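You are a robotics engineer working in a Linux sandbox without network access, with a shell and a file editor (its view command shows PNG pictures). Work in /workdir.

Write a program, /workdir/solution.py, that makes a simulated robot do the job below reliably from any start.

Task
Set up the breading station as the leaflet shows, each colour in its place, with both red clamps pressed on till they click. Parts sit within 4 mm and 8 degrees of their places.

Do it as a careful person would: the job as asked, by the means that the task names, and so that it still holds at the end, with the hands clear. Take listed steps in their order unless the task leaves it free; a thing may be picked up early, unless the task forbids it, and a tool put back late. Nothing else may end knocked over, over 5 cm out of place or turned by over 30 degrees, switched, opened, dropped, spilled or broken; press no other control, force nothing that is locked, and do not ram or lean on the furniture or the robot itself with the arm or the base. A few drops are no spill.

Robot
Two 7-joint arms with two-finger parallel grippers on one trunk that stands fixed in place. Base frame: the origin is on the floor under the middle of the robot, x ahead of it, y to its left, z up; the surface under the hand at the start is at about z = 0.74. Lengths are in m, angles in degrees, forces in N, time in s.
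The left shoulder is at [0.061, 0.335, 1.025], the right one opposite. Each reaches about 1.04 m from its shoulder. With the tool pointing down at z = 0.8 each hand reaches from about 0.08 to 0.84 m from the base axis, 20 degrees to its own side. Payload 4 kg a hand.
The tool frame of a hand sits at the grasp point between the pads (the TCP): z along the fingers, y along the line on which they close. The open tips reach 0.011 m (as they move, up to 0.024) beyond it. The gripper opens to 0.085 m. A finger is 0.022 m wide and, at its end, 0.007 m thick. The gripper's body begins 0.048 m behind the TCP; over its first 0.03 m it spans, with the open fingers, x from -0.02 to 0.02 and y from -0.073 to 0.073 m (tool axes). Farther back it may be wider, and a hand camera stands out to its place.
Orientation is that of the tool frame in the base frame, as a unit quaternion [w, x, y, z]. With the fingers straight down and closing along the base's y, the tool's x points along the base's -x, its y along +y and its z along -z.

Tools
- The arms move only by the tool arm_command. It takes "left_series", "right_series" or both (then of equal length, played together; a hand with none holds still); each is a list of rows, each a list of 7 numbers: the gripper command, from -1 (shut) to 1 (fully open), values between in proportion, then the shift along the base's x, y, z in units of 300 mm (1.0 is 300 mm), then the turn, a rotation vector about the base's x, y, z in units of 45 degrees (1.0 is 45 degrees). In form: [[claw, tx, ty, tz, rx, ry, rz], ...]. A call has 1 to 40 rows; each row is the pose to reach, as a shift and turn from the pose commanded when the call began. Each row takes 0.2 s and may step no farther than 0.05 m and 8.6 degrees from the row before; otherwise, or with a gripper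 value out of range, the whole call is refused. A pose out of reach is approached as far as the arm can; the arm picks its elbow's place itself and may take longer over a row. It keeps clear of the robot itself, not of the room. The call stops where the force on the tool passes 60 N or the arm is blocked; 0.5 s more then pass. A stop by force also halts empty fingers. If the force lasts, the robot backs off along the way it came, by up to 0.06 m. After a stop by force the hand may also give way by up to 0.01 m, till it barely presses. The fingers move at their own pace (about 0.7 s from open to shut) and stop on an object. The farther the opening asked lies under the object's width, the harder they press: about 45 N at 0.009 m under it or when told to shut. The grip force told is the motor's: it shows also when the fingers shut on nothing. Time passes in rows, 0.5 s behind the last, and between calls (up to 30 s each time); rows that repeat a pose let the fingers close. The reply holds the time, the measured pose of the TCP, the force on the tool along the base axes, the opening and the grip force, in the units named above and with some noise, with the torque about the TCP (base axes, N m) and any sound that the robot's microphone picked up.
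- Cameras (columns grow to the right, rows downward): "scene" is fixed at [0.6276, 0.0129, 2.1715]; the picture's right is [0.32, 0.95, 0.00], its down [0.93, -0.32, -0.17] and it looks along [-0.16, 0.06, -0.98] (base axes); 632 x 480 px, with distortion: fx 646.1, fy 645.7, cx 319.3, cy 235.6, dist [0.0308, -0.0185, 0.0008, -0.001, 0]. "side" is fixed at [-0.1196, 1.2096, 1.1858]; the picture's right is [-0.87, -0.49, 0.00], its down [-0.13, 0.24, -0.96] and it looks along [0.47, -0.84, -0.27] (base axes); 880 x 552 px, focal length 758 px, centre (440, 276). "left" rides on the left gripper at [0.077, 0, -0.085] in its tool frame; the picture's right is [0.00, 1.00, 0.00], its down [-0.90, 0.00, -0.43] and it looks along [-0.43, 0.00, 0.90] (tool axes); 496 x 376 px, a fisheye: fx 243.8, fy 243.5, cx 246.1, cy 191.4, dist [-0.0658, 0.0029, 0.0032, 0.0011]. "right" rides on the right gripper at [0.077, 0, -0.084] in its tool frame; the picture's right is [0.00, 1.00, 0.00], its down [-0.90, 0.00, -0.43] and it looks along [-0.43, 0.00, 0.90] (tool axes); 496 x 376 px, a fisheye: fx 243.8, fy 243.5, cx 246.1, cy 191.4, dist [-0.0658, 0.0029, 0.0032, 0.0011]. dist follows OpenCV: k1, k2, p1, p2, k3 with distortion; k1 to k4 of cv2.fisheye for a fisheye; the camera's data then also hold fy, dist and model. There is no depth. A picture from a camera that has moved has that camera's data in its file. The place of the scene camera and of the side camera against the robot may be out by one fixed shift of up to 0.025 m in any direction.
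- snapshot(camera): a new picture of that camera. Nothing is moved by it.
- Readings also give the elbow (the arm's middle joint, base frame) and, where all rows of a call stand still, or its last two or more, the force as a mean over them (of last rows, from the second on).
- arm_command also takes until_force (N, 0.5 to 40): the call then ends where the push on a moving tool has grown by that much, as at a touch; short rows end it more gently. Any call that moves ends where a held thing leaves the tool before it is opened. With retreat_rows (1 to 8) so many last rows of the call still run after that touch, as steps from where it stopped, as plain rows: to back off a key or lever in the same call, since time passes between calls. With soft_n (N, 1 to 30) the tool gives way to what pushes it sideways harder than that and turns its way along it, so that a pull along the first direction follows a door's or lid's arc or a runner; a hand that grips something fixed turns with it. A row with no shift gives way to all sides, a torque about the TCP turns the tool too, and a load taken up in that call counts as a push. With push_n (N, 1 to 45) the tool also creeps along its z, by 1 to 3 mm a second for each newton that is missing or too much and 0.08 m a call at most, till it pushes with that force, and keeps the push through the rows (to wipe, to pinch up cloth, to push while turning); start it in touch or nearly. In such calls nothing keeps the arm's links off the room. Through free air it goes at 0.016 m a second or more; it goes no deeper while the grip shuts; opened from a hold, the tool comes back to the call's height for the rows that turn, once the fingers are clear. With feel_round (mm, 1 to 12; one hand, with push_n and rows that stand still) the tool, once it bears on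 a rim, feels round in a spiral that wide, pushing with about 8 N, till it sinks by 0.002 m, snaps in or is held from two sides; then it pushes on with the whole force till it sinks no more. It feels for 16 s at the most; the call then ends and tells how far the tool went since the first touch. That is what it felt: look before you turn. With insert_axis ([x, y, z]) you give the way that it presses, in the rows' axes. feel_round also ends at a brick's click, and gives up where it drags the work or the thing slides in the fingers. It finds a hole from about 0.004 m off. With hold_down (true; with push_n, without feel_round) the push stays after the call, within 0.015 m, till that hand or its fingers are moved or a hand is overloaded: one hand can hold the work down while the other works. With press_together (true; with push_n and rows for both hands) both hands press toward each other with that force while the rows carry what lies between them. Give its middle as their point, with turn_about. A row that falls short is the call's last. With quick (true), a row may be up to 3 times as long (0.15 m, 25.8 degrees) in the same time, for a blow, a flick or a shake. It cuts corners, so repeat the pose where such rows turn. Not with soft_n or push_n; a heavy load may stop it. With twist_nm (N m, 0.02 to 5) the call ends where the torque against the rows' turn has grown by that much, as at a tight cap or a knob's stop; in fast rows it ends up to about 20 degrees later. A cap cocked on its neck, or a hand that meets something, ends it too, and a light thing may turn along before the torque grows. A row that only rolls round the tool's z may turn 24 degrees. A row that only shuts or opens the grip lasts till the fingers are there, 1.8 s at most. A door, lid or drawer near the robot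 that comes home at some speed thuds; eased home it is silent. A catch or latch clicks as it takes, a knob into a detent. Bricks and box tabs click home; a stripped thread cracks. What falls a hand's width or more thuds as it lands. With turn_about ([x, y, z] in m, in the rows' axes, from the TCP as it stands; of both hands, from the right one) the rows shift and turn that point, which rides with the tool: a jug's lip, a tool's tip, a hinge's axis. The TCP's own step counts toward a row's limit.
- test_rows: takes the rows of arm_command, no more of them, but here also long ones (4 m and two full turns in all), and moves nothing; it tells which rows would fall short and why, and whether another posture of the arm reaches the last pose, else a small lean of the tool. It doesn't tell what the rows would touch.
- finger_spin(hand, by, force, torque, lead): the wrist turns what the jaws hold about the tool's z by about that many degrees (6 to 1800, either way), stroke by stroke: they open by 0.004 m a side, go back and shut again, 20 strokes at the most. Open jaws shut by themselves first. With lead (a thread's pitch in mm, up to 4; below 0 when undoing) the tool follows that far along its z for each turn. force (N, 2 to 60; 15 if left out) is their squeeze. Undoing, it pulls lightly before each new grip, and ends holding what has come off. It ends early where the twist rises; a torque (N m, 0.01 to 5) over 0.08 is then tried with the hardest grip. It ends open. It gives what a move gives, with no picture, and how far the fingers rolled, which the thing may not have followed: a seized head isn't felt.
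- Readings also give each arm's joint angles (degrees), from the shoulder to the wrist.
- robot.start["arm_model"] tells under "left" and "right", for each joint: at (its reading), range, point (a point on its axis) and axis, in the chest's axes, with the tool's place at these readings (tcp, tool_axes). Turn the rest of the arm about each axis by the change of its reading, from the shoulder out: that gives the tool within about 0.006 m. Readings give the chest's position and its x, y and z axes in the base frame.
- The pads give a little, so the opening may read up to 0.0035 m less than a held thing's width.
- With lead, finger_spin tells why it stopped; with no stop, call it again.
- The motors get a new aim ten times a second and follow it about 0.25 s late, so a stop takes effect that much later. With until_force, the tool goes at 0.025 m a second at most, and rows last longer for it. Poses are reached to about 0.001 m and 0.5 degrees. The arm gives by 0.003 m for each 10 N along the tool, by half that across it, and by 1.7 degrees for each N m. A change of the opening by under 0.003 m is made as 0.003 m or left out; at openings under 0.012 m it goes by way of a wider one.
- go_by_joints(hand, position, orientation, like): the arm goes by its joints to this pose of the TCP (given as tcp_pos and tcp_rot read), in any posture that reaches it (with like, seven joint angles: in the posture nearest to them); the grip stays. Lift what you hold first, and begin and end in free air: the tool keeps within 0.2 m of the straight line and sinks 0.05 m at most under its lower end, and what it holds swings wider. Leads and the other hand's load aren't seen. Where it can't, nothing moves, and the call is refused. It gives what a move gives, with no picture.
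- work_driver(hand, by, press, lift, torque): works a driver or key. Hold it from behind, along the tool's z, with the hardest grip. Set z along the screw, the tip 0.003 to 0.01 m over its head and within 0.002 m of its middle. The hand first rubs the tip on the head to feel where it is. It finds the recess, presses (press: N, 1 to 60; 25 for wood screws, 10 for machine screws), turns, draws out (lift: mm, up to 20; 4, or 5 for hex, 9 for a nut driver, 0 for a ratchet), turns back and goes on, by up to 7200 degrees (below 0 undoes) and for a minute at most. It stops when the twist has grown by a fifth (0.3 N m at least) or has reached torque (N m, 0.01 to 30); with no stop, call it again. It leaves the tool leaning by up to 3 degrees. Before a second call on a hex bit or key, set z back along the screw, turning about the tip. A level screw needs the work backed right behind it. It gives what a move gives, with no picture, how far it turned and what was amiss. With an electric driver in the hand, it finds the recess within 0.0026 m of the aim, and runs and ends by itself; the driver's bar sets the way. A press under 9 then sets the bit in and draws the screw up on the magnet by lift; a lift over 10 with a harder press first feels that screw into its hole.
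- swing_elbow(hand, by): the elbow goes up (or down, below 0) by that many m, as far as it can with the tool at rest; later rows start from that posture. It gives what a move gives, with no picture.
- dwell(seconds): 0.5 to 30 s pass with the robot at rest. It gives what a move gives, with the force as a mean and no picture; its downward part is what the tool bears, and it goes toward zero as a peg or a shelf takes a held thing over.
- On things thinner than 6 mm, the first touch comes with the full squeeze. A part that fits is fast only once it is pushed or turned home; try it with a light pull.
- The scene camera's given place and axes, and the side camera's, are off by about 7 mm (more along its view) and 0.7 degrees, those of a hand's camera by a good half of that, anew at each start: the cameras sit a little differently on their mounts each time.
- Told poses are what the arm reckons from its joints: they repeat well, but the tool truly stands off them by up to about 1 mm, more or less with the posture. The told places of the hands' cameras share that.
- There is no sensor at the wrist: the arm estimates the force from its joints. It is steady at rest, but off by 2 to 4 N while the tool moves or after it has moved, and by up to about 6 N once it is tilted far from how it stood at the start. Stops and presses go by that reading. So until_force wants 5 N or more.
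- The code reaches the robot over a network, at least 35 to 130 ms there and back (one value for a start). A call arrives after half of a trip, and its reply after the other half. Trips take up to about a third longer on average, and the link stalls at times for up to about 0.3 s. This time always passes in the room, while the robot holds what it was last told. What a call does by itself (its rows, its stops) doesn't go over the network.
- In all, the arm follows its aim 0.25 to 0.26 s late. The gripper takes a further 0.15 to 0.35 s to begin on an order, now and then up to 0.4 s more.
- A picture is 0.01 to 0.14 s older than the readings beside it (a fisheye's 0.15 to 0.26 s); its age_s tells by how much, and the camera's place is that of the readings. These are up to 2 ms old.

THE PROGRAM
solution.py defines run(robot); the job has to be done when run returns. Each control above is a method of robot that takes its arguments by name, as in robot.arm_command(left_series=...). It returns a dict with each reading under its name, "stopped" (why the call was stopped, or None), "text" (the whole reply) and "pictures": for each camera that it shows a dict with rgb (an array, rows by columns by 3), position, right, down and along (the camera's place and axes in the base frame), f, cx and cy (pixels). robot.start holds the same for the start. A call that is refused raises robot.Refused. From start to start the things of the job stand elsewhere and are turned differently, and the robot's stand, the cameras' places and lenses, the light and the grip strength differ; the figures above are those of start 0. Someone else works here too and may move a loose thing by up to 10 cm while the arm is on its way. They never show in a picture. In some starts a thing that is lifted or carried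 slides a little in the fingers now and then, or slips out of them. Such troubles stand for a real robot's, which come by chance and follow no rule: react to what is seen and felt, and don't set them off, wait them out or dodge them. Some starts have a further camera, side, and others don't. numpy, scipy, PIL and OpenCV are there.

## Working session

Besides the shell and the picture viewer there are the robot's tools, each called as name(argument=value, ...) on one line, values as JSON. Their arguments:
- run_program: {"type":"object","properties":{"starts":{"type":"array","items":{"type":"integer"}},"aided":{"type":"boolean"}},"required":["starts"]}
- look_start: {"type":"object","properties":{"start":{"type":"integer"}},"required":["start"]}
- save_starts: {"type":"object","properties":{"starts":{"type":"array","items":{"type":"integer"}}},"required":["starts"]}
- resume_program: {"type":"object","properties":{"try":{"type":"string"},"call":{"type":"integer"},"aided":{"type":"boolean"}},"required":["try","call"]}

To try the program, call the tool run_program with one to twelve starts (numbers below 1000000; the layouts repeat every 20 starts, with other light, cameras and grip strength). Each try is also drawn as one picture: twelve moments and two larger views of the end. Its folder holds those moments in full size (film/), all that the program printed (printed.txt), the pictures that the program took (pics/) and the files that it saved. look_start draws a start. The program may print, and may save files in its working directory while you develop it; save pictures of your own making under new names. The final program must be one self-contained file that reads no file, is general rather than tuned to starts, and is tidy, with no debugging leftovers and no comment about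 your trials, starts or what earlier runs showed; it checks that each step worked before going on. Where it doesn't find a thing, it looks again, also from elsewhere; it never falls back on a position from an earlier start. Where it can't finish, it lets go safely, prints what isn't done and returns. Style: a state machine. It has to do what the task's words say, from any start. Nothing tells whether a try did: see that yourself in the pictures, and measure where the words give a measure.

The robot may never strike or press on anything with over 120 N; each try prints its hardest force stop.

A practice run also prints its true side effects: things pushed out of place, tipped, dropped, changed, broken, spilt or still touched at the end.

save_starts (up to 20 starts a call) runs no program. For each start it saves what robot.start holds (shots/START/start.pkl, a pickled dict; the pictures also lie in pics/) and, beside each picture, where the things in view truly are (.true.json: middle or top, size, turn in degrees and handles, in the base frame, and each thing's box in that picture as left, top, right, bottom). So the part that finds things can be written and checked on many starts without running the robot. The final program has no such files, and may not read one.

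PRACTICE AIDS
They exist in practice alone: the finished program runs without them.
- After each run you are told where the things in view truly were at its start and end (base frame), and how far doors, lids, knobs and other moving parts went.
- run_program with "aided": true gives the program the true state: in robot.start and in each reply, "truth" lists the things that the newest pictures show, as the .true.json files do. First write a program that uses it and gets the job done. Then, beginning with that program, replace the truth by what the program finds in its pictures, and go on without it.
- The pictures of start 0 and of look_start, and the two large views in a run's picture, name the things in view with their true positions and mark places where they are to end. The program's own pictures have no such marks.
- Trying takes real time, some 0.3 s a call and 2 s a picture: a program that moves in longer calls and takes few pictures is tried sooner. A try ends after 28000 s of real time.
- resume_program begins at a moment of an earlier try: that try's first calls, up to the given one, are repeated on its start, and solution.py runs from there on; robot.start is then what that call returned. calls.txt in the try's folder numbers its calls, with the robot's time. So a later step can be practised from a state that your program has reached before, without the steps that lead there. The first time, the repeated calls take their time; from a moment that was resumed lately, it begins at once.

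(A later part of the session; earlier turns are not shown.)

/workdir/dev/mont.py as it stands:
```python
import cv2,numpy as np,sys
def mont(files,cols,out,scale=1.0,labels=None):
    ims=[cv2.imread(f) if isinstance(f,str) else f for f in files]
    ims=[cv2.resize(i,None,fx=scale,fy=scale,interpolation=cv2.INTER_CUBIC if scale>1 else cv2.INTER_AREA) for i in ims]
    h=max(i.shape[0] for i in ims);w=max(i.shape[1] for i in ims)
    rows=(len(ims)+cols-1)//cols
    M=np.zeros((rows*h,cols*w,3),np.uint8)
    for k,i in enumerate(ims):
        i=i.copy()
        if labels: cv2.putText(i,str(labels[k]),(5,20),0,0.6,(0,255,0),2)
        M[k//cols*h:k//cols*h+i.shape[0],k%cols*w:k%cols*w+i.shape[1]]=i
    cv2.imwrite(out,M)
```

View /workdir/view/scenes0.png

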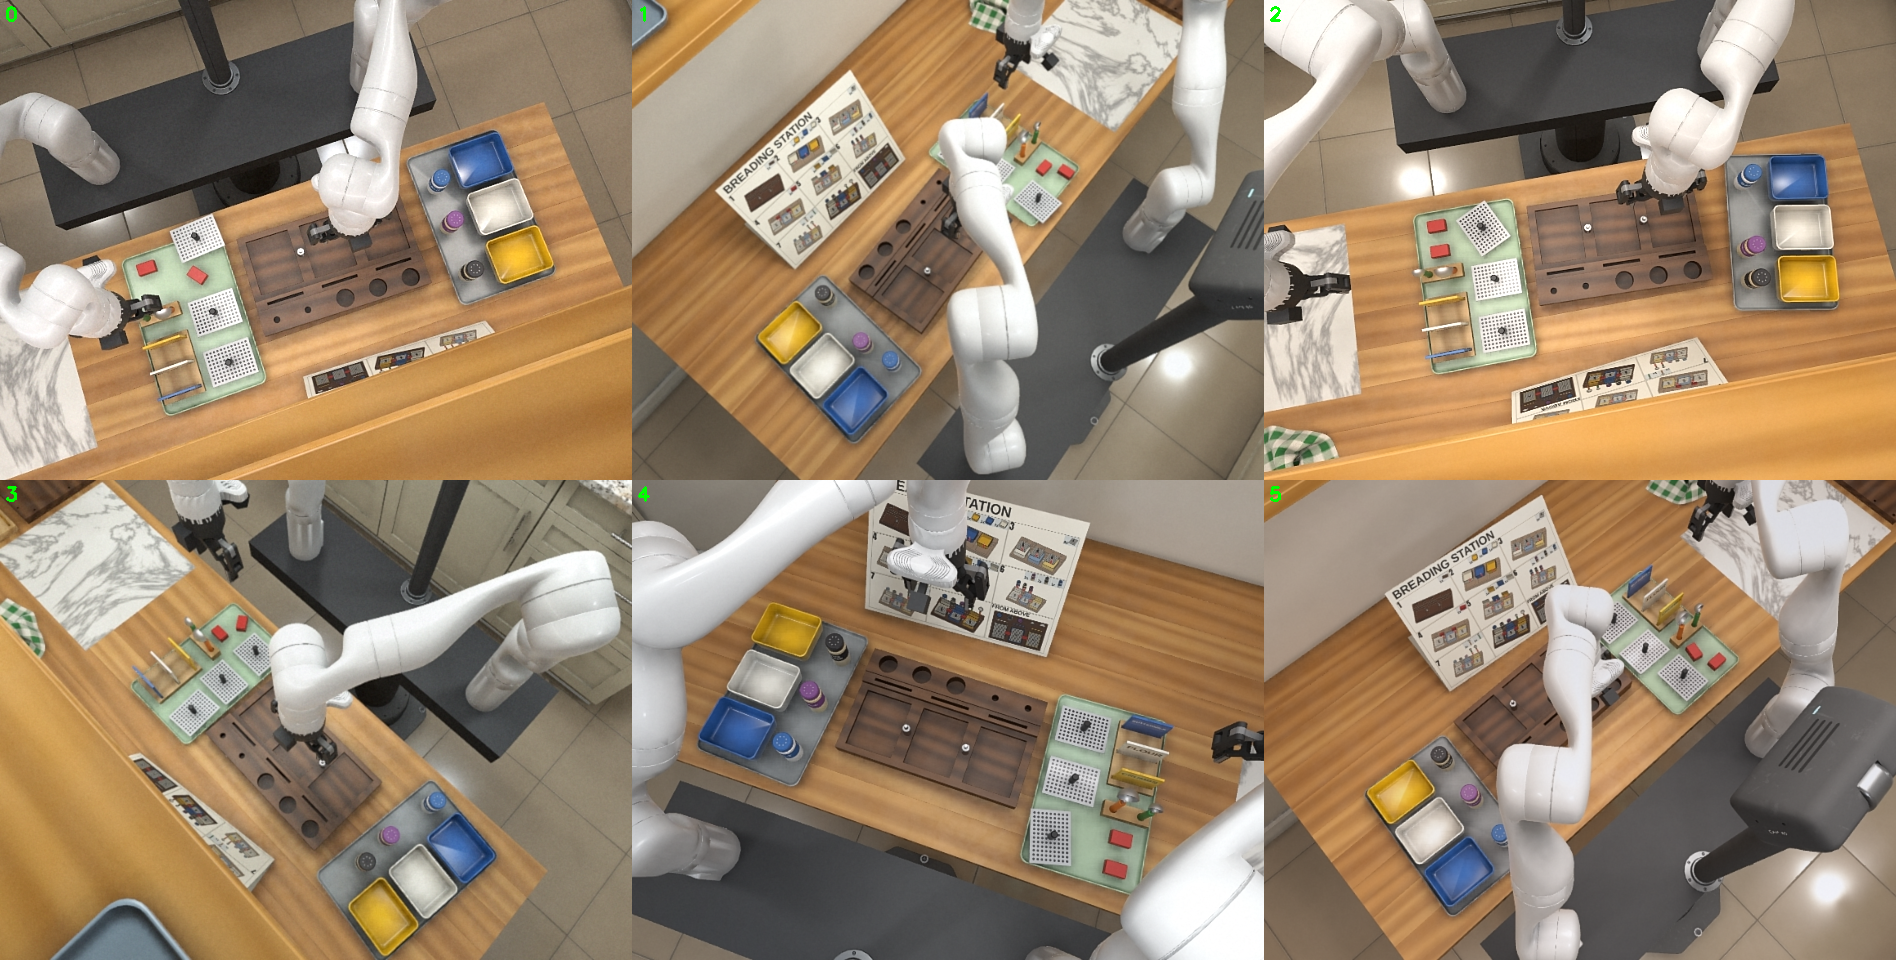

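View /workdir/view/leaf0.png

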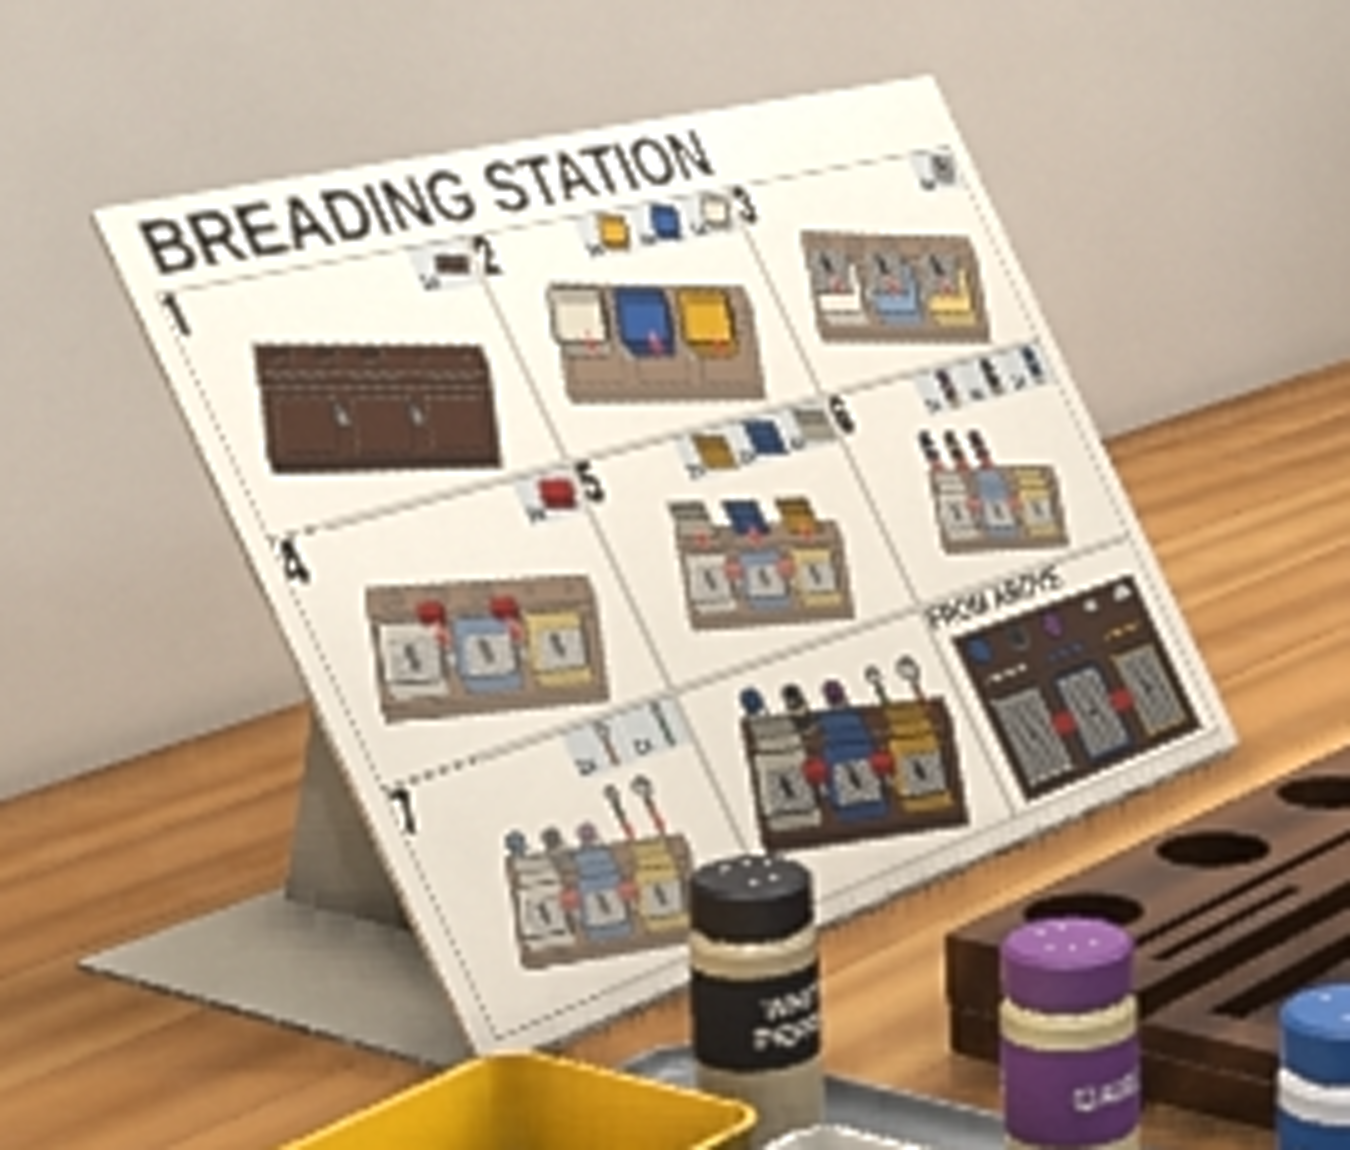

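View /workdir/view/scenes1.png

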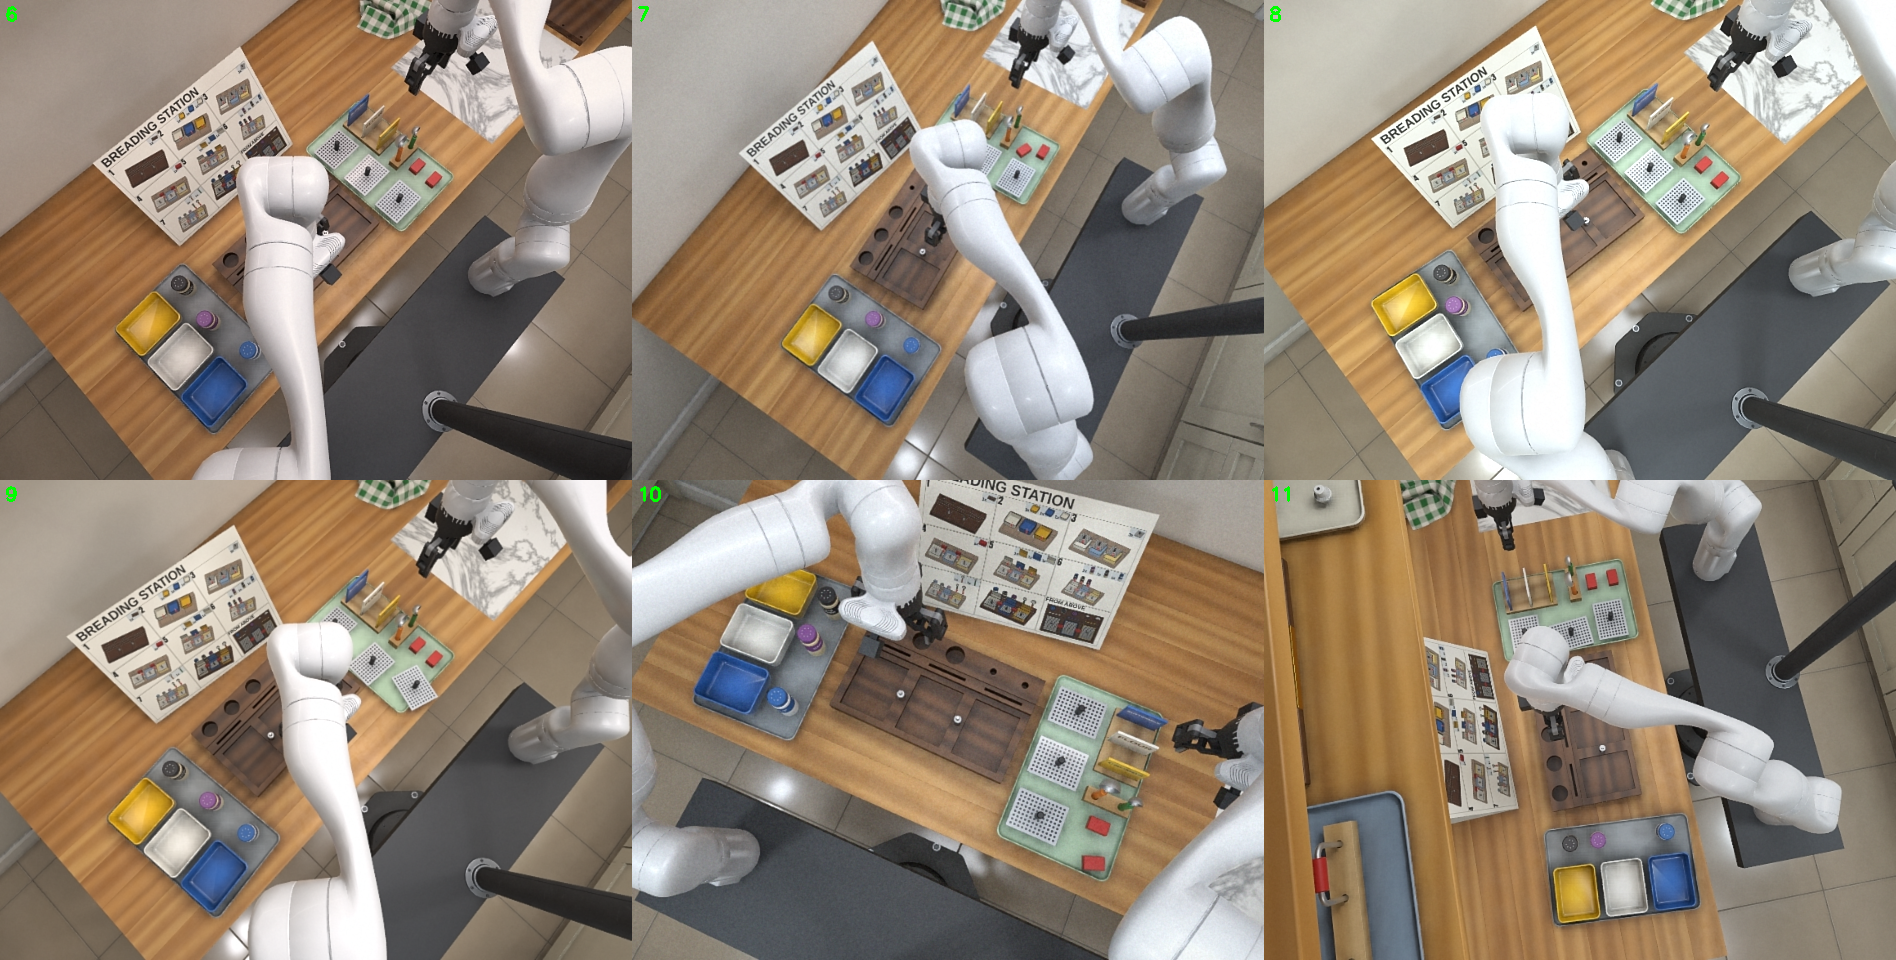

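View /workdir/view/scenes2.png

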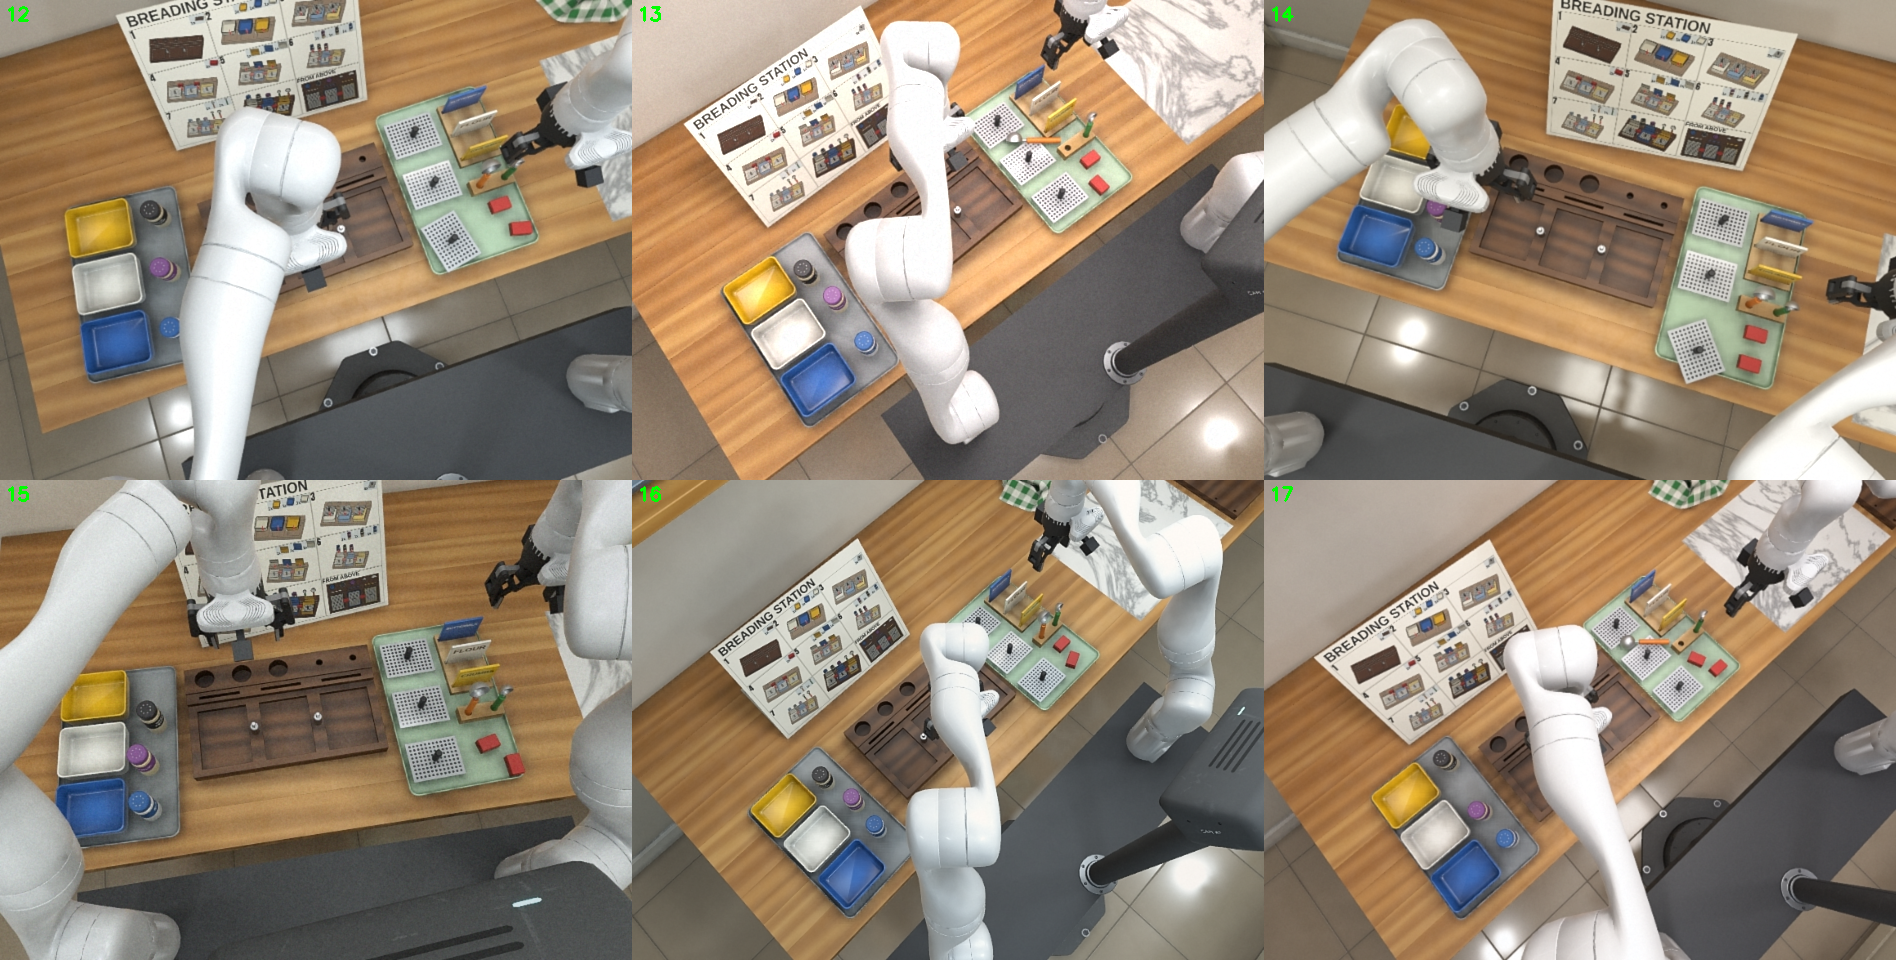

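```bash
cd /workdir; cat > dev/tab.py <<'E'
import json,glob,pickle,numpy as np
def truth(s):
    out=[]
    for c in ['scene','left','right','side']:
        try: T=json.load(open(f'/workdir/shots/{s}/pics/000_{c}.true.json'))['things']
        except FileNotFoundError: continue
        for t in T:
            if not any(t['name']==o['name'] and t['centre']==o['centre'] for o in out): out.append(t)
    return sorted(out,key=lambda t:(t['name'],t['centre']))
if __name__=='__main__':
  import collections
  D=collections.defaultdict(list)
  for s in range(20):
    d=pickle.load(open(f'/workdir/shots/{s}/start.pkl','rb'))
    print(s,d['left_tcp_pos'],d['right_tcp_pos'],d['left_tcp_rot'],d['chest position'], d['pictures']['scene']['position'],d['pictures']['side']['position'])
    for t in truth(s): D[t['name']].append((s,t))
  for n,L in D.items():
    print(n,set(tuple(t['size']) for s,t in L))
    print('   ',' | '.join(f"{s}:{t['centre'][0]:.3f},{t['centre'][1]:.3f},{t['foot_top_z'][0]:.3f},{t['yaw']:.0f}"+(f",T{t['tilt']}" if t['tilt'] else '') for s,t in L))
E
python3 dev/tab.py
```

```text
0 [0.4408, 0.1301, 1.0611] [0.461, -0.2877, 1.0534] [0.0, 0.0, 1.0, 0.0] [-0.0001, 0.0001, 1.0248] [0.6276 0.0129 2.1715] [-0.1196  1.2096  1.1858]
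1 [0.3759, 0.0162, 1.0373] [0.5204, -0.3501, 1.0241] [0.0, 0.0, 1.0, 0.0] [0.0002, 0.0002, 1.0248] [0.1236 0.393  2.1047] [ 0.0838 -1.1136  1.2029]
2 [0.4556, 0.0616, 1.0126] [0.5186, -0.545, 1.0077] [0.0, 0.0, 1.0, 0.0] [-0.0001, 0.0001, 1.025] [ 0.6621 -0.1212  1.8913] [ 0.0467 -0.8649  1.1325]
3 [0.5239, 0.1443, 1.0107] [0.407, -0.2139, 1.0935] [0.002, -0.001, 1.0, 0.0] [-0.0, 0.0, 1.0249] [0.6909 0.3242 1.8196] [0.0552 0.9211 1.0852]
4 [0.5416, 0.0363, 1.0834] [0.4225, -0.463, 1.0878] [-0.001, 0.0, 1.0, 0.0] [0.0001, -0.0001, 1.0248] [ 0.1119 -0.1248  1.8   ] [ 0.1883 -0.8958  1.0598]
5 [0.376, -0.0211, 1.003] [0.4486, -0.469, 1.0613] [0.0, -0.001, 1.0, 0.0] [-0.0002, -0.0001, 1.0249] [0.0252 0.304  2.1144] [0.1493 1.21   1.2517]
6 [0.3763, 0.0155, 1.0459] [0.445, -0.4392, 1.0802] [0.001, -0.001, 1.0, 0.0] [0.0002, -0.0001, 1.0247] [0.2148 0.1343 1.7813] [0.274  0.812  1.1551]
7 [0.4553, 0.0626, 1.0079] [0.5045, -0.3722, 0.9946] [0.0, -0.001, 1.0, 0.0] [0.0, 0.0001, 1.0249] [0.3209 0.2853 1.7954] [0.1495 0.8673 1.1525]
8 [0.5385, 0.0735, 1.0299] [0.4976, -0.3812, 1.0471] [0.001, -0.001, 1.0, 0.0] [-0.0001, 0.0, 1.0248] [0.2909 0.1855 1.819 ] [0.3206 0.9082 1.2803]
9 [0.4578, 0.0455, 1.0005] [0.4903, -0.3644, 1.0569] [0.0, 0.0, 1.0, 0.0] [0.0001, 0.0001, 1.0248] [0.297  0.2116 1.7887] [-0.0097  0.7571  1.1346]
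10 [0.5195, 0.1602, 1.02] [0.5163, -0.356, 1.0033] [0.0, 0.0, 1.0, 0.0] [-0.0, -0.0001, 1.0248] [ 0.2349 -0.0469  1.8076] [0.1673 1.2677 1.3317]
11 [0.541, 0.0504, 1.0936] [0.5701, -0.4021, 0.9953] [0.0, 0.0, 1.0, 0.0] [-0.0001, -0.0002, 1.0247] [0.5004 0.308  2.1874] [ 0.2996 -0.8332  1.1406]
12 [0.4428, 0.1236, 1.0908] [0.4644, -0.2827, 1.0124] [0.0, 0.0, 1.0, 0.0] [0.0, 0.0001, 1.0248] [0.2856 0.1345 1.8233] [0.1293 0.9321 1.1375]
13 [0.4447, 0.1172, 1.0526] [0.4802, -0.2561, 0.9914] [0.0, 0.0, 1.0, 0.0] [-0.0, -0.0001, 1.0247] [0.0061 0.383  2.0962] [ 0.2275 -0.723   1.0846]
14 [0.5397, 0.0612, 1.0657] [0.5404, -0.5236, 0.9977] [0.0, 0.0, 1.0, 0.0] [-0.0002, 0.0, 1.0247] [ 0.3372 -0.1543  1.8162] [0.2536 0.7327 1.2547]
15 [0.4508, 0.0904, 1.0653] [0.5009, -0.3775, 0.9909] [0.0, -0.001, 1.0, 0.0] [0.0, -0.0, 1.0249] [0.031  0.056  1.7609] [ 0.0922 -1.1503  1.1539]
16 [0.3749, 0.0296, 1.0092] [0.4847, -0.3977, 1.0378] [-0.001, 0.0, 1.0, 0.0] [0.0002, 0.0, 1.0248] [0.0779 0.3415 2.0861] [0.0512 0.7919 1.1671]
17 [0.5099, 0.1866, 1.0227] [0.4709, -0.2712, 1.0018] [-0.001, 0.0, 1.0, 0.0] [-0.0, 0.0001, 1.0247] [0.3222 0.289  1.793 ] [0.3453 1.0126 1.1158]
18 [0.4416, 0.131, 1.0442] [0.5239, -0.345, 1.0] [0.001, -0.001, 1.0, 0.0] [-0.0, -0.0002, 1.0248] [0.2081 0.4999 2.1051] [0.1882 0.9593 1.1233]
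19 [0.3759, 0.0109, 0.99] [0.4445, -0.6074, 1.0503] [0.0, 0.0, 1.0, 0.0] [0.0, 0.0, 1.0249] [ 0.4343 -0.0339  1.8934] [ 0.213  -1.0001  1.211 ]
black-topped pepper shaker {(0.038, 0.038, 0.086)}
    0:0.570,0.379,0.744,-90 | 1:0.574,0.311,0.744,-95 | 2:0.623,0.276,0.744,-99 | 3:0.585,0.389,0.744,5 | 4:0.516,0.260,0.744,-93 | 5:0.525,0.271,0.744,-93 | 6:0.582,0.219,0.744,-88 | 7:0.628,0.319,0.744,-92 | 8:0.636,0.326,0.744,-97 | 9:0.639,0.323,0.744,-85 | 10:0.588,0.379,0.744,-88 | 11:0.567,0.323,0.744,-94 | 12:0.631,0.372,0.744,-96 | 13:0.486,0.420,0.744,-4 | 14:0.626,0.214,0.744,11 | 15:0.465,0.308,0.744,158 | 16:0.549,0.290,0.744,-143 | 17:0.683,0.409,0.744,-91 | 18:0.644,0.391,0.744,138 | 19:0.546,0.226,0.744,-89
blue breading pan {(0.1, 0.125, 0.04)}
    0:0.342,0.494,0.744,0 | 1:0.356,0.444,0.744,-5 | 2:0.417,0.428,0.744,-9 | 3:0.410,0.519,0.744,-7 | 4:0.294,0.387,0.744,-3 | 5:0.303,0.398,0.744,-3 | 6:0.350,0.327,0.744,2 | 7:0.404,0.442,0.744,-2 | 8:0.424,0.469,0.744,-7 | 9:0.402,0.419,0.744,5 | 10:0.356,0.487,0.744,2 | 11:0.348,0.454,0.744,-4 | 12:0.416,0.511,0.744,-6 | 13:0.290,0.520,0.744,-1 | 14:0.456,0.320,0.744,0 | 15:0.304,0.427,0.744,-2 | 16:0.342,0.388,0.744,1 | 17:0.456,0.528,0.744,-1 | 18:0.470,0.527,0.744,-8 | 19:0.317,0.339,0.744,1
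blue buttermilk sign {(0.08, 0.005, 0.082)}
    0:0.610,-0.293,0.744,-90 | 1:0.610,-0.343,0.744,-90 | 2:0.660,-0.393,0.744,-90 | 3:0.653,-0.284,0.744,-90 | 4:0.557,-0.389,0.744,-88 | 5:0.560,-0.393,0.744,-90 | 6:0.610,-0.443,0.744,-90 | 7:0.660,-0.343,0.744,-90 | 8:0.658,-0.341,0.744,-89 | 9:0.660,-0.343,0.744,-90 | 10:0.610,-0.293,0.744,-90 | 11:0.610,-0.343,0.744,-90 | 12:0.660,-0.293,0.744,-90 | 13:0.560,-0.243,0.744,-90 | 14:0.710,-0.443,0.744,-90 | 15:0.566,-0.335,0.744,-88 | 16:0.610,-0.393,0.744,-90 | 17:0.710,-0.243,0.744,-90 | 18:0.710,-0.293,0.744,-90 | 19:0.560,-0.443,0.744,-90
blue-topped salt shaker {(0.038, 0.038, 0.086)}
    0:0.360,0.384,0.744,30 | 1:0.347,0.329,0.744,-95 | 2:0.398,0.313,0.744,-99 | 3:0.380,0.413,0.744,96 | 4:0.288,0.271,0.744,-93 | 5:0.297,0.282,0.744,-93 | 6:0.354,0.211,0.744,-88 | 7:0.400,0.326,0.744,-92 | 8:0.410,0.354,0.744,-97 | 9:0.412,0.303,0.744,-85 | 10:0.360,0.371,0.744,-88 | 11:0.340,0.338,0.744,-94 | 12:0.405,0.395,0.744,-96 | 13:0.288,0.404,0.744,-91 | 14:0.456,0.204,0.744,-90 | 15:0.290,0.326,0.744,18 | 16:0.377,0.281,0.744,176 | 17:0.455,0.412,0.744,-91 | 18:0.454,0.412,0.744,-98 | 19:0.344,0.243,0.744,-77
breading station base {(0.38, 0.225, 0.073)}
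    0:0.450,0.104,0.740,-91 | 1:0.461,0.047,0.740,-87 | 2:0.489,0.001,0.740,-92 | 3:0.530,0.106,0.740,-91 | 4:0.435,0.000,0.740,-90 | 5:0.482,0.003,0.740,91 | 6:0.463,-0.053,0.740,-90 | 7:0.548,0.051,0.740,-88 | 8:0.556,0.052,0.740,-93 | 9:0.574,0.046,0.740,-89 | 10:0.502,0.098,0.740,-91 | 11:0.484,0.050,0.740,-90 | 12:0.520,0.098,0.740,-89 | 13:0.439,0.148,0.740,-87 | 14:0.591,-0.052,0.740,-90 | 15:0.450,0.050,0.740,-89 | 16:0.488,-0.008,0.740,-91 | 17:0.547,0.147,0.740,-91 | 18:0.545,0.109,0.740,-90 | 19:0.425,-0.056,0.740,-89
green measuring teaspoon {(0.027, 0.02, 0.114)}
    0:0.439,-0.320,0.744,-90 | 1:0.439,-0.370,0.744,-90 | 2:0.489,-0.420,0.744,-90 | 3:0.481,-0.311,0.744,-90 | 4:0.387,-0.423,0.744,-88 | 5:0.389,-0.420,0.744,-90 | 6:0.439,-0.470,0.744,-90 | 7:0.489,-0.370,0.744,-90 | 8:0.486,-0.370,0.744,-89 | 9:0.489,-0.370,0.744,-90 | 10:0.439,-0.320,0.744,-90 | 11:0.439,-0.370,0.744,-90 | 12:0.489,-0.320,0.744,-90 | 13:0.389,-0.270,0.744,-90 | 14:0.539,-0.470,0.744,-90 | 15:0.396,-0.368,0.744,-88 | 16:0.439,-0.420,0.744,-90 | 17:0.539,-0.270,0.744,-90 | 18:0.539,-0.320,0.744,-90 | 19:0.389,-0.470,0.744,-90
orange measuring tablespoon {(0.039, 0.026, 0.126)}
    0:0.445,-0.266,0.743,-90,T3 | 1:0.445,-0.316,0.743,-90,T3 | 2:0.495,-0.367,0.743,-90,T3 | 3:0.487,-0.258,0.743,-90,T3 | 4:0.391,-0.370,0.743,-88,T3 | 5:0.395,-0.367,0.743,-90,T3 | 6:0.445,-0.417,0.743,-90,T3 | 7:0.495,-0.317,0.743,-90,T3 | 8:0.492,-0.317,0.743,-89,T3 | 9:0.495,-0.317,0.743,-90,T3 | 10:0.445,-0.267,0.743,-90,T3 | 11:0.445,-0.316,0.743,-90,T3 | 12:0.495,-0.266,0.743,-90,T4 | 13:0.454,-0.171,0.740,143,T90 | 14:0.545,-0.416,0.743,-90,T3 | 15:0.400,-0.315,0.743,-88,T3 | 16:0.445,-0.367,0.743,-90,T3 | 17:0.598,-0.149,0.740,138,T90 | 18:0.545,-0.266,0.743,-90,T4 | 19:0.395,-0.417,0.743,-90,T3
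purple-topped garlic shaker {(0.038, 0.038, 0.086)}
    0:0.456,0.379,0.744,-90 | 1:0.428,0.338,0.744,68 | 2:0.553,0.284,0.744,-7 | 3:0.508,0.389,0.744,-97 | 4:0.402,0.265,0.744,-93 | 5:0.411,0.277,0.744,-93 | 6:0.476,0.233,0.744,-2 | 7:0.514,0.322,0.744,-92 | 8:0.561,0.351,0.744,149 | 9:0.525,0.313,0.744,-85 | 10:0.499,0.378,0.744,-1 | 11:0.501,0.327,0.744,-109 | 12:0.518,0.384,0.744,-96 | 13:0.402,0.403,0.744,-91 | 14:0.538,0.211,0.744,-89 | 15:0.379,0.327,0.744,-90 | 16:0.459,0.275,0.744,-89 | 17:0.542,0.421,0.744,37 | 18:0.567,0.397,0.744,-98 | 19:0.432,0.224,0.744,-89
red rim clamp {(0.04, 0.026, 0.019)}
    0:0.379,-0.191,0.744,-142 | 1:0.369,-0.328,0.744,87 | 2:0.435,-0.393,0.744,-90 | 3:0.428,-0.284,0.744,-90 | 4:0.333,-0.399,0.744,-88 | 5:0.334,-0.370,0.744,-12 | 6:0.385,-0.443,0.744,-90 | 7:0.428,-0.318,0.744,-113 | 8:0.433,-0.343,0.744,-89 | 9:0.435,-0.343,0.744,-90 | 10:0.385,-0.293,0.744,-90 | 11:0.385,-0.343,0.744,-90 | 12:0.435,-0.293,0.744,-90 | 13:0.335,-0.243,0.744,-90 | 14:0.485,-0.443,0.744,-90 | 15:0.323,-0.340,0.744,-78 | 16:0.385,-0.393,0.744,-90 | 17:0.480,-0.220,0.744,22 | 18:0.485,-0.293,0.744,-90 | 19:0.347,-0.352,0.744,-88
sifting grid {(0.08, 0.104, 0.046)}
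    0:0.299,-0.167,0.746,4 | 0:0.470,-0.179,0.744,0 | 0:0.584,-0.179,0.744,0 | 1:0.326,-0.236,0.744,85,T1 | 1:0.470,-0.229,0.744,0 | 1:0.584,-0.229,0.744,0 | 2:0.400,-0.291,0.744,117,T1 | 2:0.520,-0.279,0.744,0 | 2:0.634,-0.279,0.744,0 | 3:0.399,-0.170,0.744,0 | 3:0.513,-0.170,0.744,0 | 3:0.621,-0.160,0.744,93 | 4:0.293,-0.271,0.744,105,T2 | 4:0.413,-0.281,0.744,2 | 4:0.527,-0.277,0.744,2 | 5:0.305,-0.300,0.744,-89 | 5:0.420,-0.279,0.744,0 | 5:0.534,-0.279,0.744,0 | 6:0.356,-0.329,0.744,0 | 6:0.470,-0.329,0.744,0 | 6:0.584,-0.329,0.744,0 | 7:0.406,-0.229,0.744,0 | 7:0.520,-0.229,0.744,0 | 7:0.634,-0.229,0.744,0 | 8:0.402,-0.230,0.744,1 | 8:0.516,-0.229,0.744,1 | 8:0.630,-0.227,0.744,1 | 9:0.364,-0.246,0.744,72,T2 | 9:0.490,-0.218,0.744,176,T1 | 9:0.634,-0.229,0.744,0 | 10:0.356,-0.179,0.744,0 | 10:0.470,-0.179,0.744,0 | 10:0.584,-0.179,0.744,0 | 11:0.356,-0.229,0.744,0 | 11:0.466,-0.208,0.744,95,T2 | 11:0.584,-0.229,0.744,0 | 12:0.397,-0.172,0.744,101,T1 | 12:0.520,-0.179,0.744,0 | 12:0.634,-0.179,0.744,0 | 13:0.306,-0.129,0.744,0 | 13:0.419,-0.128,0.744,0 | 13:0.534,-0.129,0.744,0 | 14:0.423,-0.341,0.744,125,T1 | 14:0.570,-0.329,0.744,0 | 14:0.684,-0.329,0.744,0 | 15:0.309,-0.230,0.744,2 | 15:0.423,-0.226,0.744,2 | 15:0.536,-0.222,0.744,2 | 16:0.356,-0.279,0.744,0 | 16:0.470,-0.279,0.744,0 | 16:0.584,-0.279,0.744,0 | 17:0.456,-0.129,0.744,0 | 17:0.570,-0.129,0.744,0 | 17:0.684,-0.129,0.744,0 | 18:0.421,-0.181,0.744,13,T2 | 18:0.561,-0.170,0.744,-116,T1 | 18:0.684,-0.179,0.744,0 | 19:0.261,-0.322,0.744,-3,T2 | 19:0.420,-0.329,0.744,0 | 19:0.534,-0.329,0.744,0
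white breading pan {(0.1, 0.125, 0.04)}
    0:0.456,0.495,0.744,0 | 1:0.470,0.435,0.744,-5 | 2:0.529,0.409,0.744,-9 | 3:0.523,0.504,0.744,-7 | 4:0.407,0.381,0.744,-3 | 5:0.417,0.393,0.744,-3 | 6:0.464,0.331,0.744,2 | 7:0.517,0.438,0.744,-2 | 8:0.537,0.455,0.744,-7 | 9:0.516,0.429,0.744,5 | 10:0.470,0.491,0.744,2 | 11:0.461,0.446,0.744,-4 | 12:0.530,0.499,0.744,-6 | 13:0.404,0.519,0.744,-1 | 14:0.570,0.320,0.744,0 | 15:0.418,0.424,0.744,-2 | 16:0.456,0.391,0.744,1 | 17:0.570,0.527,0.744,-1 | 18:0.583,0.512,0.744,-8 | 19:0.431,0.340,0.744,1
white flour sign {(0.08, 0.005, 0.082)}
    0:0.555,-0.293,0.744,-90 | 1:0.555,-0.343,0.744,-90 | 2:0.605,-0.393,0.744,-90 | 3:0.598,-0.284,0.744,-90 | 4:0.502,-0.392,0.744,-88 | 5:0.505,-0.393,0.744,-90 | 6:0.555,-0.443,0.744,-90 | 7:0.605,-0.343,0.744,-90 | 8:0.603,-0.342,0.744,-89 | 9:0.605,-0.343,0.744,-90 | 10:0.555,-0.293,0.744,-90 | 11:0.555,-0.343,0.744,-90 | 12:0.605,-0.293,0.744,-90 | 13:0.505,-0.243,0.744,-90 | 14:0.655,-0.443,0.744,-90 | 15:0.511,-0.337,0.744,-88 | 16:0.555,-0.393,0.744,-90 | 17:0.655,-0.243,0.744,-90 | 18:0.655,-0.293,0.744,-90 | 19:0.505,-0.443,0.744,-90
yellow breading pan {(0.1, 0.125, 0.04)}
    0:0.570,0.495,0.744,0 | 1:0.583,0.426,0.744,-5 | 2:0.642,0.391,0.744,-9 | 3:0.636,0.490,0.744,-7 | 4:0.528,0.385,0.744,179 | 5:0.531,0.387,0.744,-3 | 6:0.577,0.335,0.744,2 | 7:0.631,0.434,0.744,-2 | 8:0.650,0.442,0.744,-7 | 9:0.629,0.438,0.744,5 | 10:0.584,0.495,0.744,2 | 11:0.575,0.438,0.744,-4 | 12:0.643,0.487,0.744,-6 | 13:0.518,0.517,0.744,-1 | 14:0.684,0.320,0.744,0 | 15:0.532,0.421,0.744,-2 | 16:0.570,0.394,0.744,1 | 17:0.684,0.525,0.744,-1 | 18:0.696,0.496,0.744,-8 | 19:0.545,0.342,0.744,1
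yellow crumbs sign {(0.08, 0.005, 0.082)}
    0:0.500,-0.293,0.744,-90 | 1:0.500,-0.343,0.744,-90 | 2:0.550,-0.393,0.744,-90 | 3:0.543,-0.284,0.744,-90 | 4:0.447,-0.394,0.744,-88 | 5:0.450,-0.393,0.744,-90 | 6:0.500,-0.443,0.744,-90 | 7:0.550,-0.343,0.744,-90 | 8:0.548,-0.342,0.744,-89 | 9:0.550,-0.343,0.744,-90 | 10:0.500,-0.293,0.744,-90 | 11:0.500,-0.343,0.744,-90 | 12:0.550,-0.293,0.744,-90 | 13:0.450,-0.243,0.744,-90 | 14:0.600,-0.443,0.744,-90 | 15:0.456,-0.339,0.744,-88 | 16:0.500,-0.393,0.744,-90 | 17:0.600,-0.243,0.744,-90 | 18:0.600,-0.293,0.744,-90 | 19:0.450,-0.443,0.744,-90
```

look_start(start=5)

```text
t: 0.0
left_tcp_pos: [0.376, -0.0211, 1.003]
left_tcp_rot: [0.0, -0.001, 1.0, 0.0]
left_contact_force: [0.0, 0.0, 0.0]
left_moment: [0.0, 0.0, 0.0]
left_gripper_width: 0.0853
left_grasp_force: 0.0
left_joint angles: [45.9, 24.4, -2.9, 83.4, 1.2, 72.2, 131.0]
left_elbow: [0.1839, 0.209, 1.4081]
right_tcp_pos: [0.4486, -0.469, 1.0613]
right_tcp_rot: [0.0, -0.001, 1.0, 0.0]
right_contact_force: [0.0, 0.0, 0.0]
right_moment: [0.0, 0.0, 0.0]
right_gripper_width: 0.0853
right_grasp_force: 0.1
right_joint angles: [21.7, 19.6, 58.6, 88.4, -16.9, 81.4, -142.1]
right_elbow: [0.1988, -0.2839, 1.419]
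chest position: [-0.0002, -0.0001, 1.0249]
chest axes: [[1.0, 0.0004, 0.0], [-0.0004, 1.0, 0.0], [0.0, 0.0, 1.0]]
pictures: runs/002_start5/pics/000_scene.png, runs/002_start5/pics/000_right.png, runs/002_start5/pics/000_left.png, runs/002_start5/pics/000_side.png
```

```bash
cd /workdir/dev; python3 -c "
from mont import *
mont([f'../shots/{i}/pics/000_{c}.png' for i in (5,13,17) for c in ('left','right')],2,f'../view/a.png',1.6,[5,5,13,13,17,17])
"; cat ../shots/17/pics/000_right.true.json
```

```text
{"time_s": 0.0, "things": [{"name": "breading station base", "centre": [0.547, 0.147, 0.776], "size": [0.38, 0.225, 0.073], "yaw": -91.0, "tilt": 0, "foot_top_z": [0.74, 0.813], "box": [362, 117, 497, 252]}, {"name": "white breading pan", "centre": [0.57, 0.527, 0.764], "size": [0.1, 0.125, 0.04], "yaw": -1.0, "tilt": 0, "foot_top_z": [0.744, 0.784], "box": [492, 180, 503, 217]}, {"name": "sifting grid", "centre": [0.684, -0.129, 0.767], "size": [0.08, 0.104, 0.046], "yaw": 0.0, "tilt": 0, "foot_top_z": [0.744, 0.79], "box": [294, 234, 352, 271]}, {"name": "white flour sign", "centre": [0.655, -0.243, 0.785], "size": [0.08, 0.005, 0.082], "yaw": -90.0, "tilt": 0, "foot_top_z": [0.744, 0.826], "box": [239, 246, 293, 275]}, {"name": "blue breading pan", "centre": [0.456, 0.528, 0.764], "size": [0.1, 0.125, 0.04], "yaw": -1.0, "tilt": 0, "foot_top_z": [0.744, 0.784]}, {"name": "sifting grid", "centre": [0.57, -0.129, 0.767], "size": [0.08, 0.104, 0.046], "yaw": 0.0, "tilt": 0, "foot_top_z": [0.744, 0.79], "box": [302, 176, 366, 221]}, {"name": "blue buttermilk sign", "centre": [0.71, -0.243, 0.785], "size": [0.08, 0.005, 0.082], "yaw": -90.0, "tilt": 0, "foot_top_z": [0.744, 0.826], "box": [239, 274, 289, 297]}, {"name": "yellow breading pan", "centre": [0.684, 0.525, 0.764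], "size": [0.1, 0.125, 0.04], "yaw": -1.0, "tilt": 0, "foot_top_z": [0.744, 0.784], "box": [481, 213, 503, 248]}, {"name": "sifting grid", "centre": [0.456, -0.129, 0.767], "size": [0.08, 0.104, 0.046], "yaw": 0.0, "tilt": 0, "foot_top_z": [0.744, 0.79], "box": [305, 101, 379, 159]}, {"name": "yellow crumbs sign", "centre": [0.6, -0.243, 0.785], "size": [0.08, 0.005, 0.082], "yaw": -90.0, "tilt": 0, "foot_top_z": [0.744, 0.826], "box": [239, 217, 298, 247]}, {"name": "blue-topped salt shaker", "centre": [0.455, 0.412, 0.787], "size": [0.038, 0.038, 0.086], "yaw": -91.0, "tilt": 0, "foot_top_z": [0.744, 0.83], "box": [495, 148, 502, 166]}, {"name": "black-topped pepper shaker", "centre": [0.683, 0.409, 0.787], "size": [0.038, 0.038, 0.086], "yaw": -91.0, "tilt": 0, "foot_top_z": [0.744, 0.83], "box": [469, 219, 497, 257]}, {"name": "purple-topped garlic shaker", "centre": [0.542, 0.421, 0.787], "size": [0.038, 0.038, 0.086], "yaw": 37.0, "tilt": 0, "foot_top_z": [0.744, 0.83], "box": [489, 179, 503, 203]}, {"name": "green measuring teaspoon", "centre": [0.539, -0.27, 0.801], "size": [0.027, 0.02, 0.114], "yaw": -90.0, "tilt": 0, "foot_top_z": [0.744, 0.858], "box": [236, 179, 260, 223]}, {"name": "orange measuring tablespoon", "centre": [0.598, -0.149, 0.763], "size": [0.039, 0.026, 0.126], "yaw": 138.0, "tilt": 90, "foot_top_z": [0.74, 0.787], "box": [291, 194, 345, 241]}, {"name": "red rim clamp", "centre": [0.48, -0.22, 0.753], "size": [0.04, 0.026, 0.019], "yaw": 22.0, "tilt": 0, "foot_top_z": [0.744, 0.763], "box": [269, 127, 296, 162]}]}
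```

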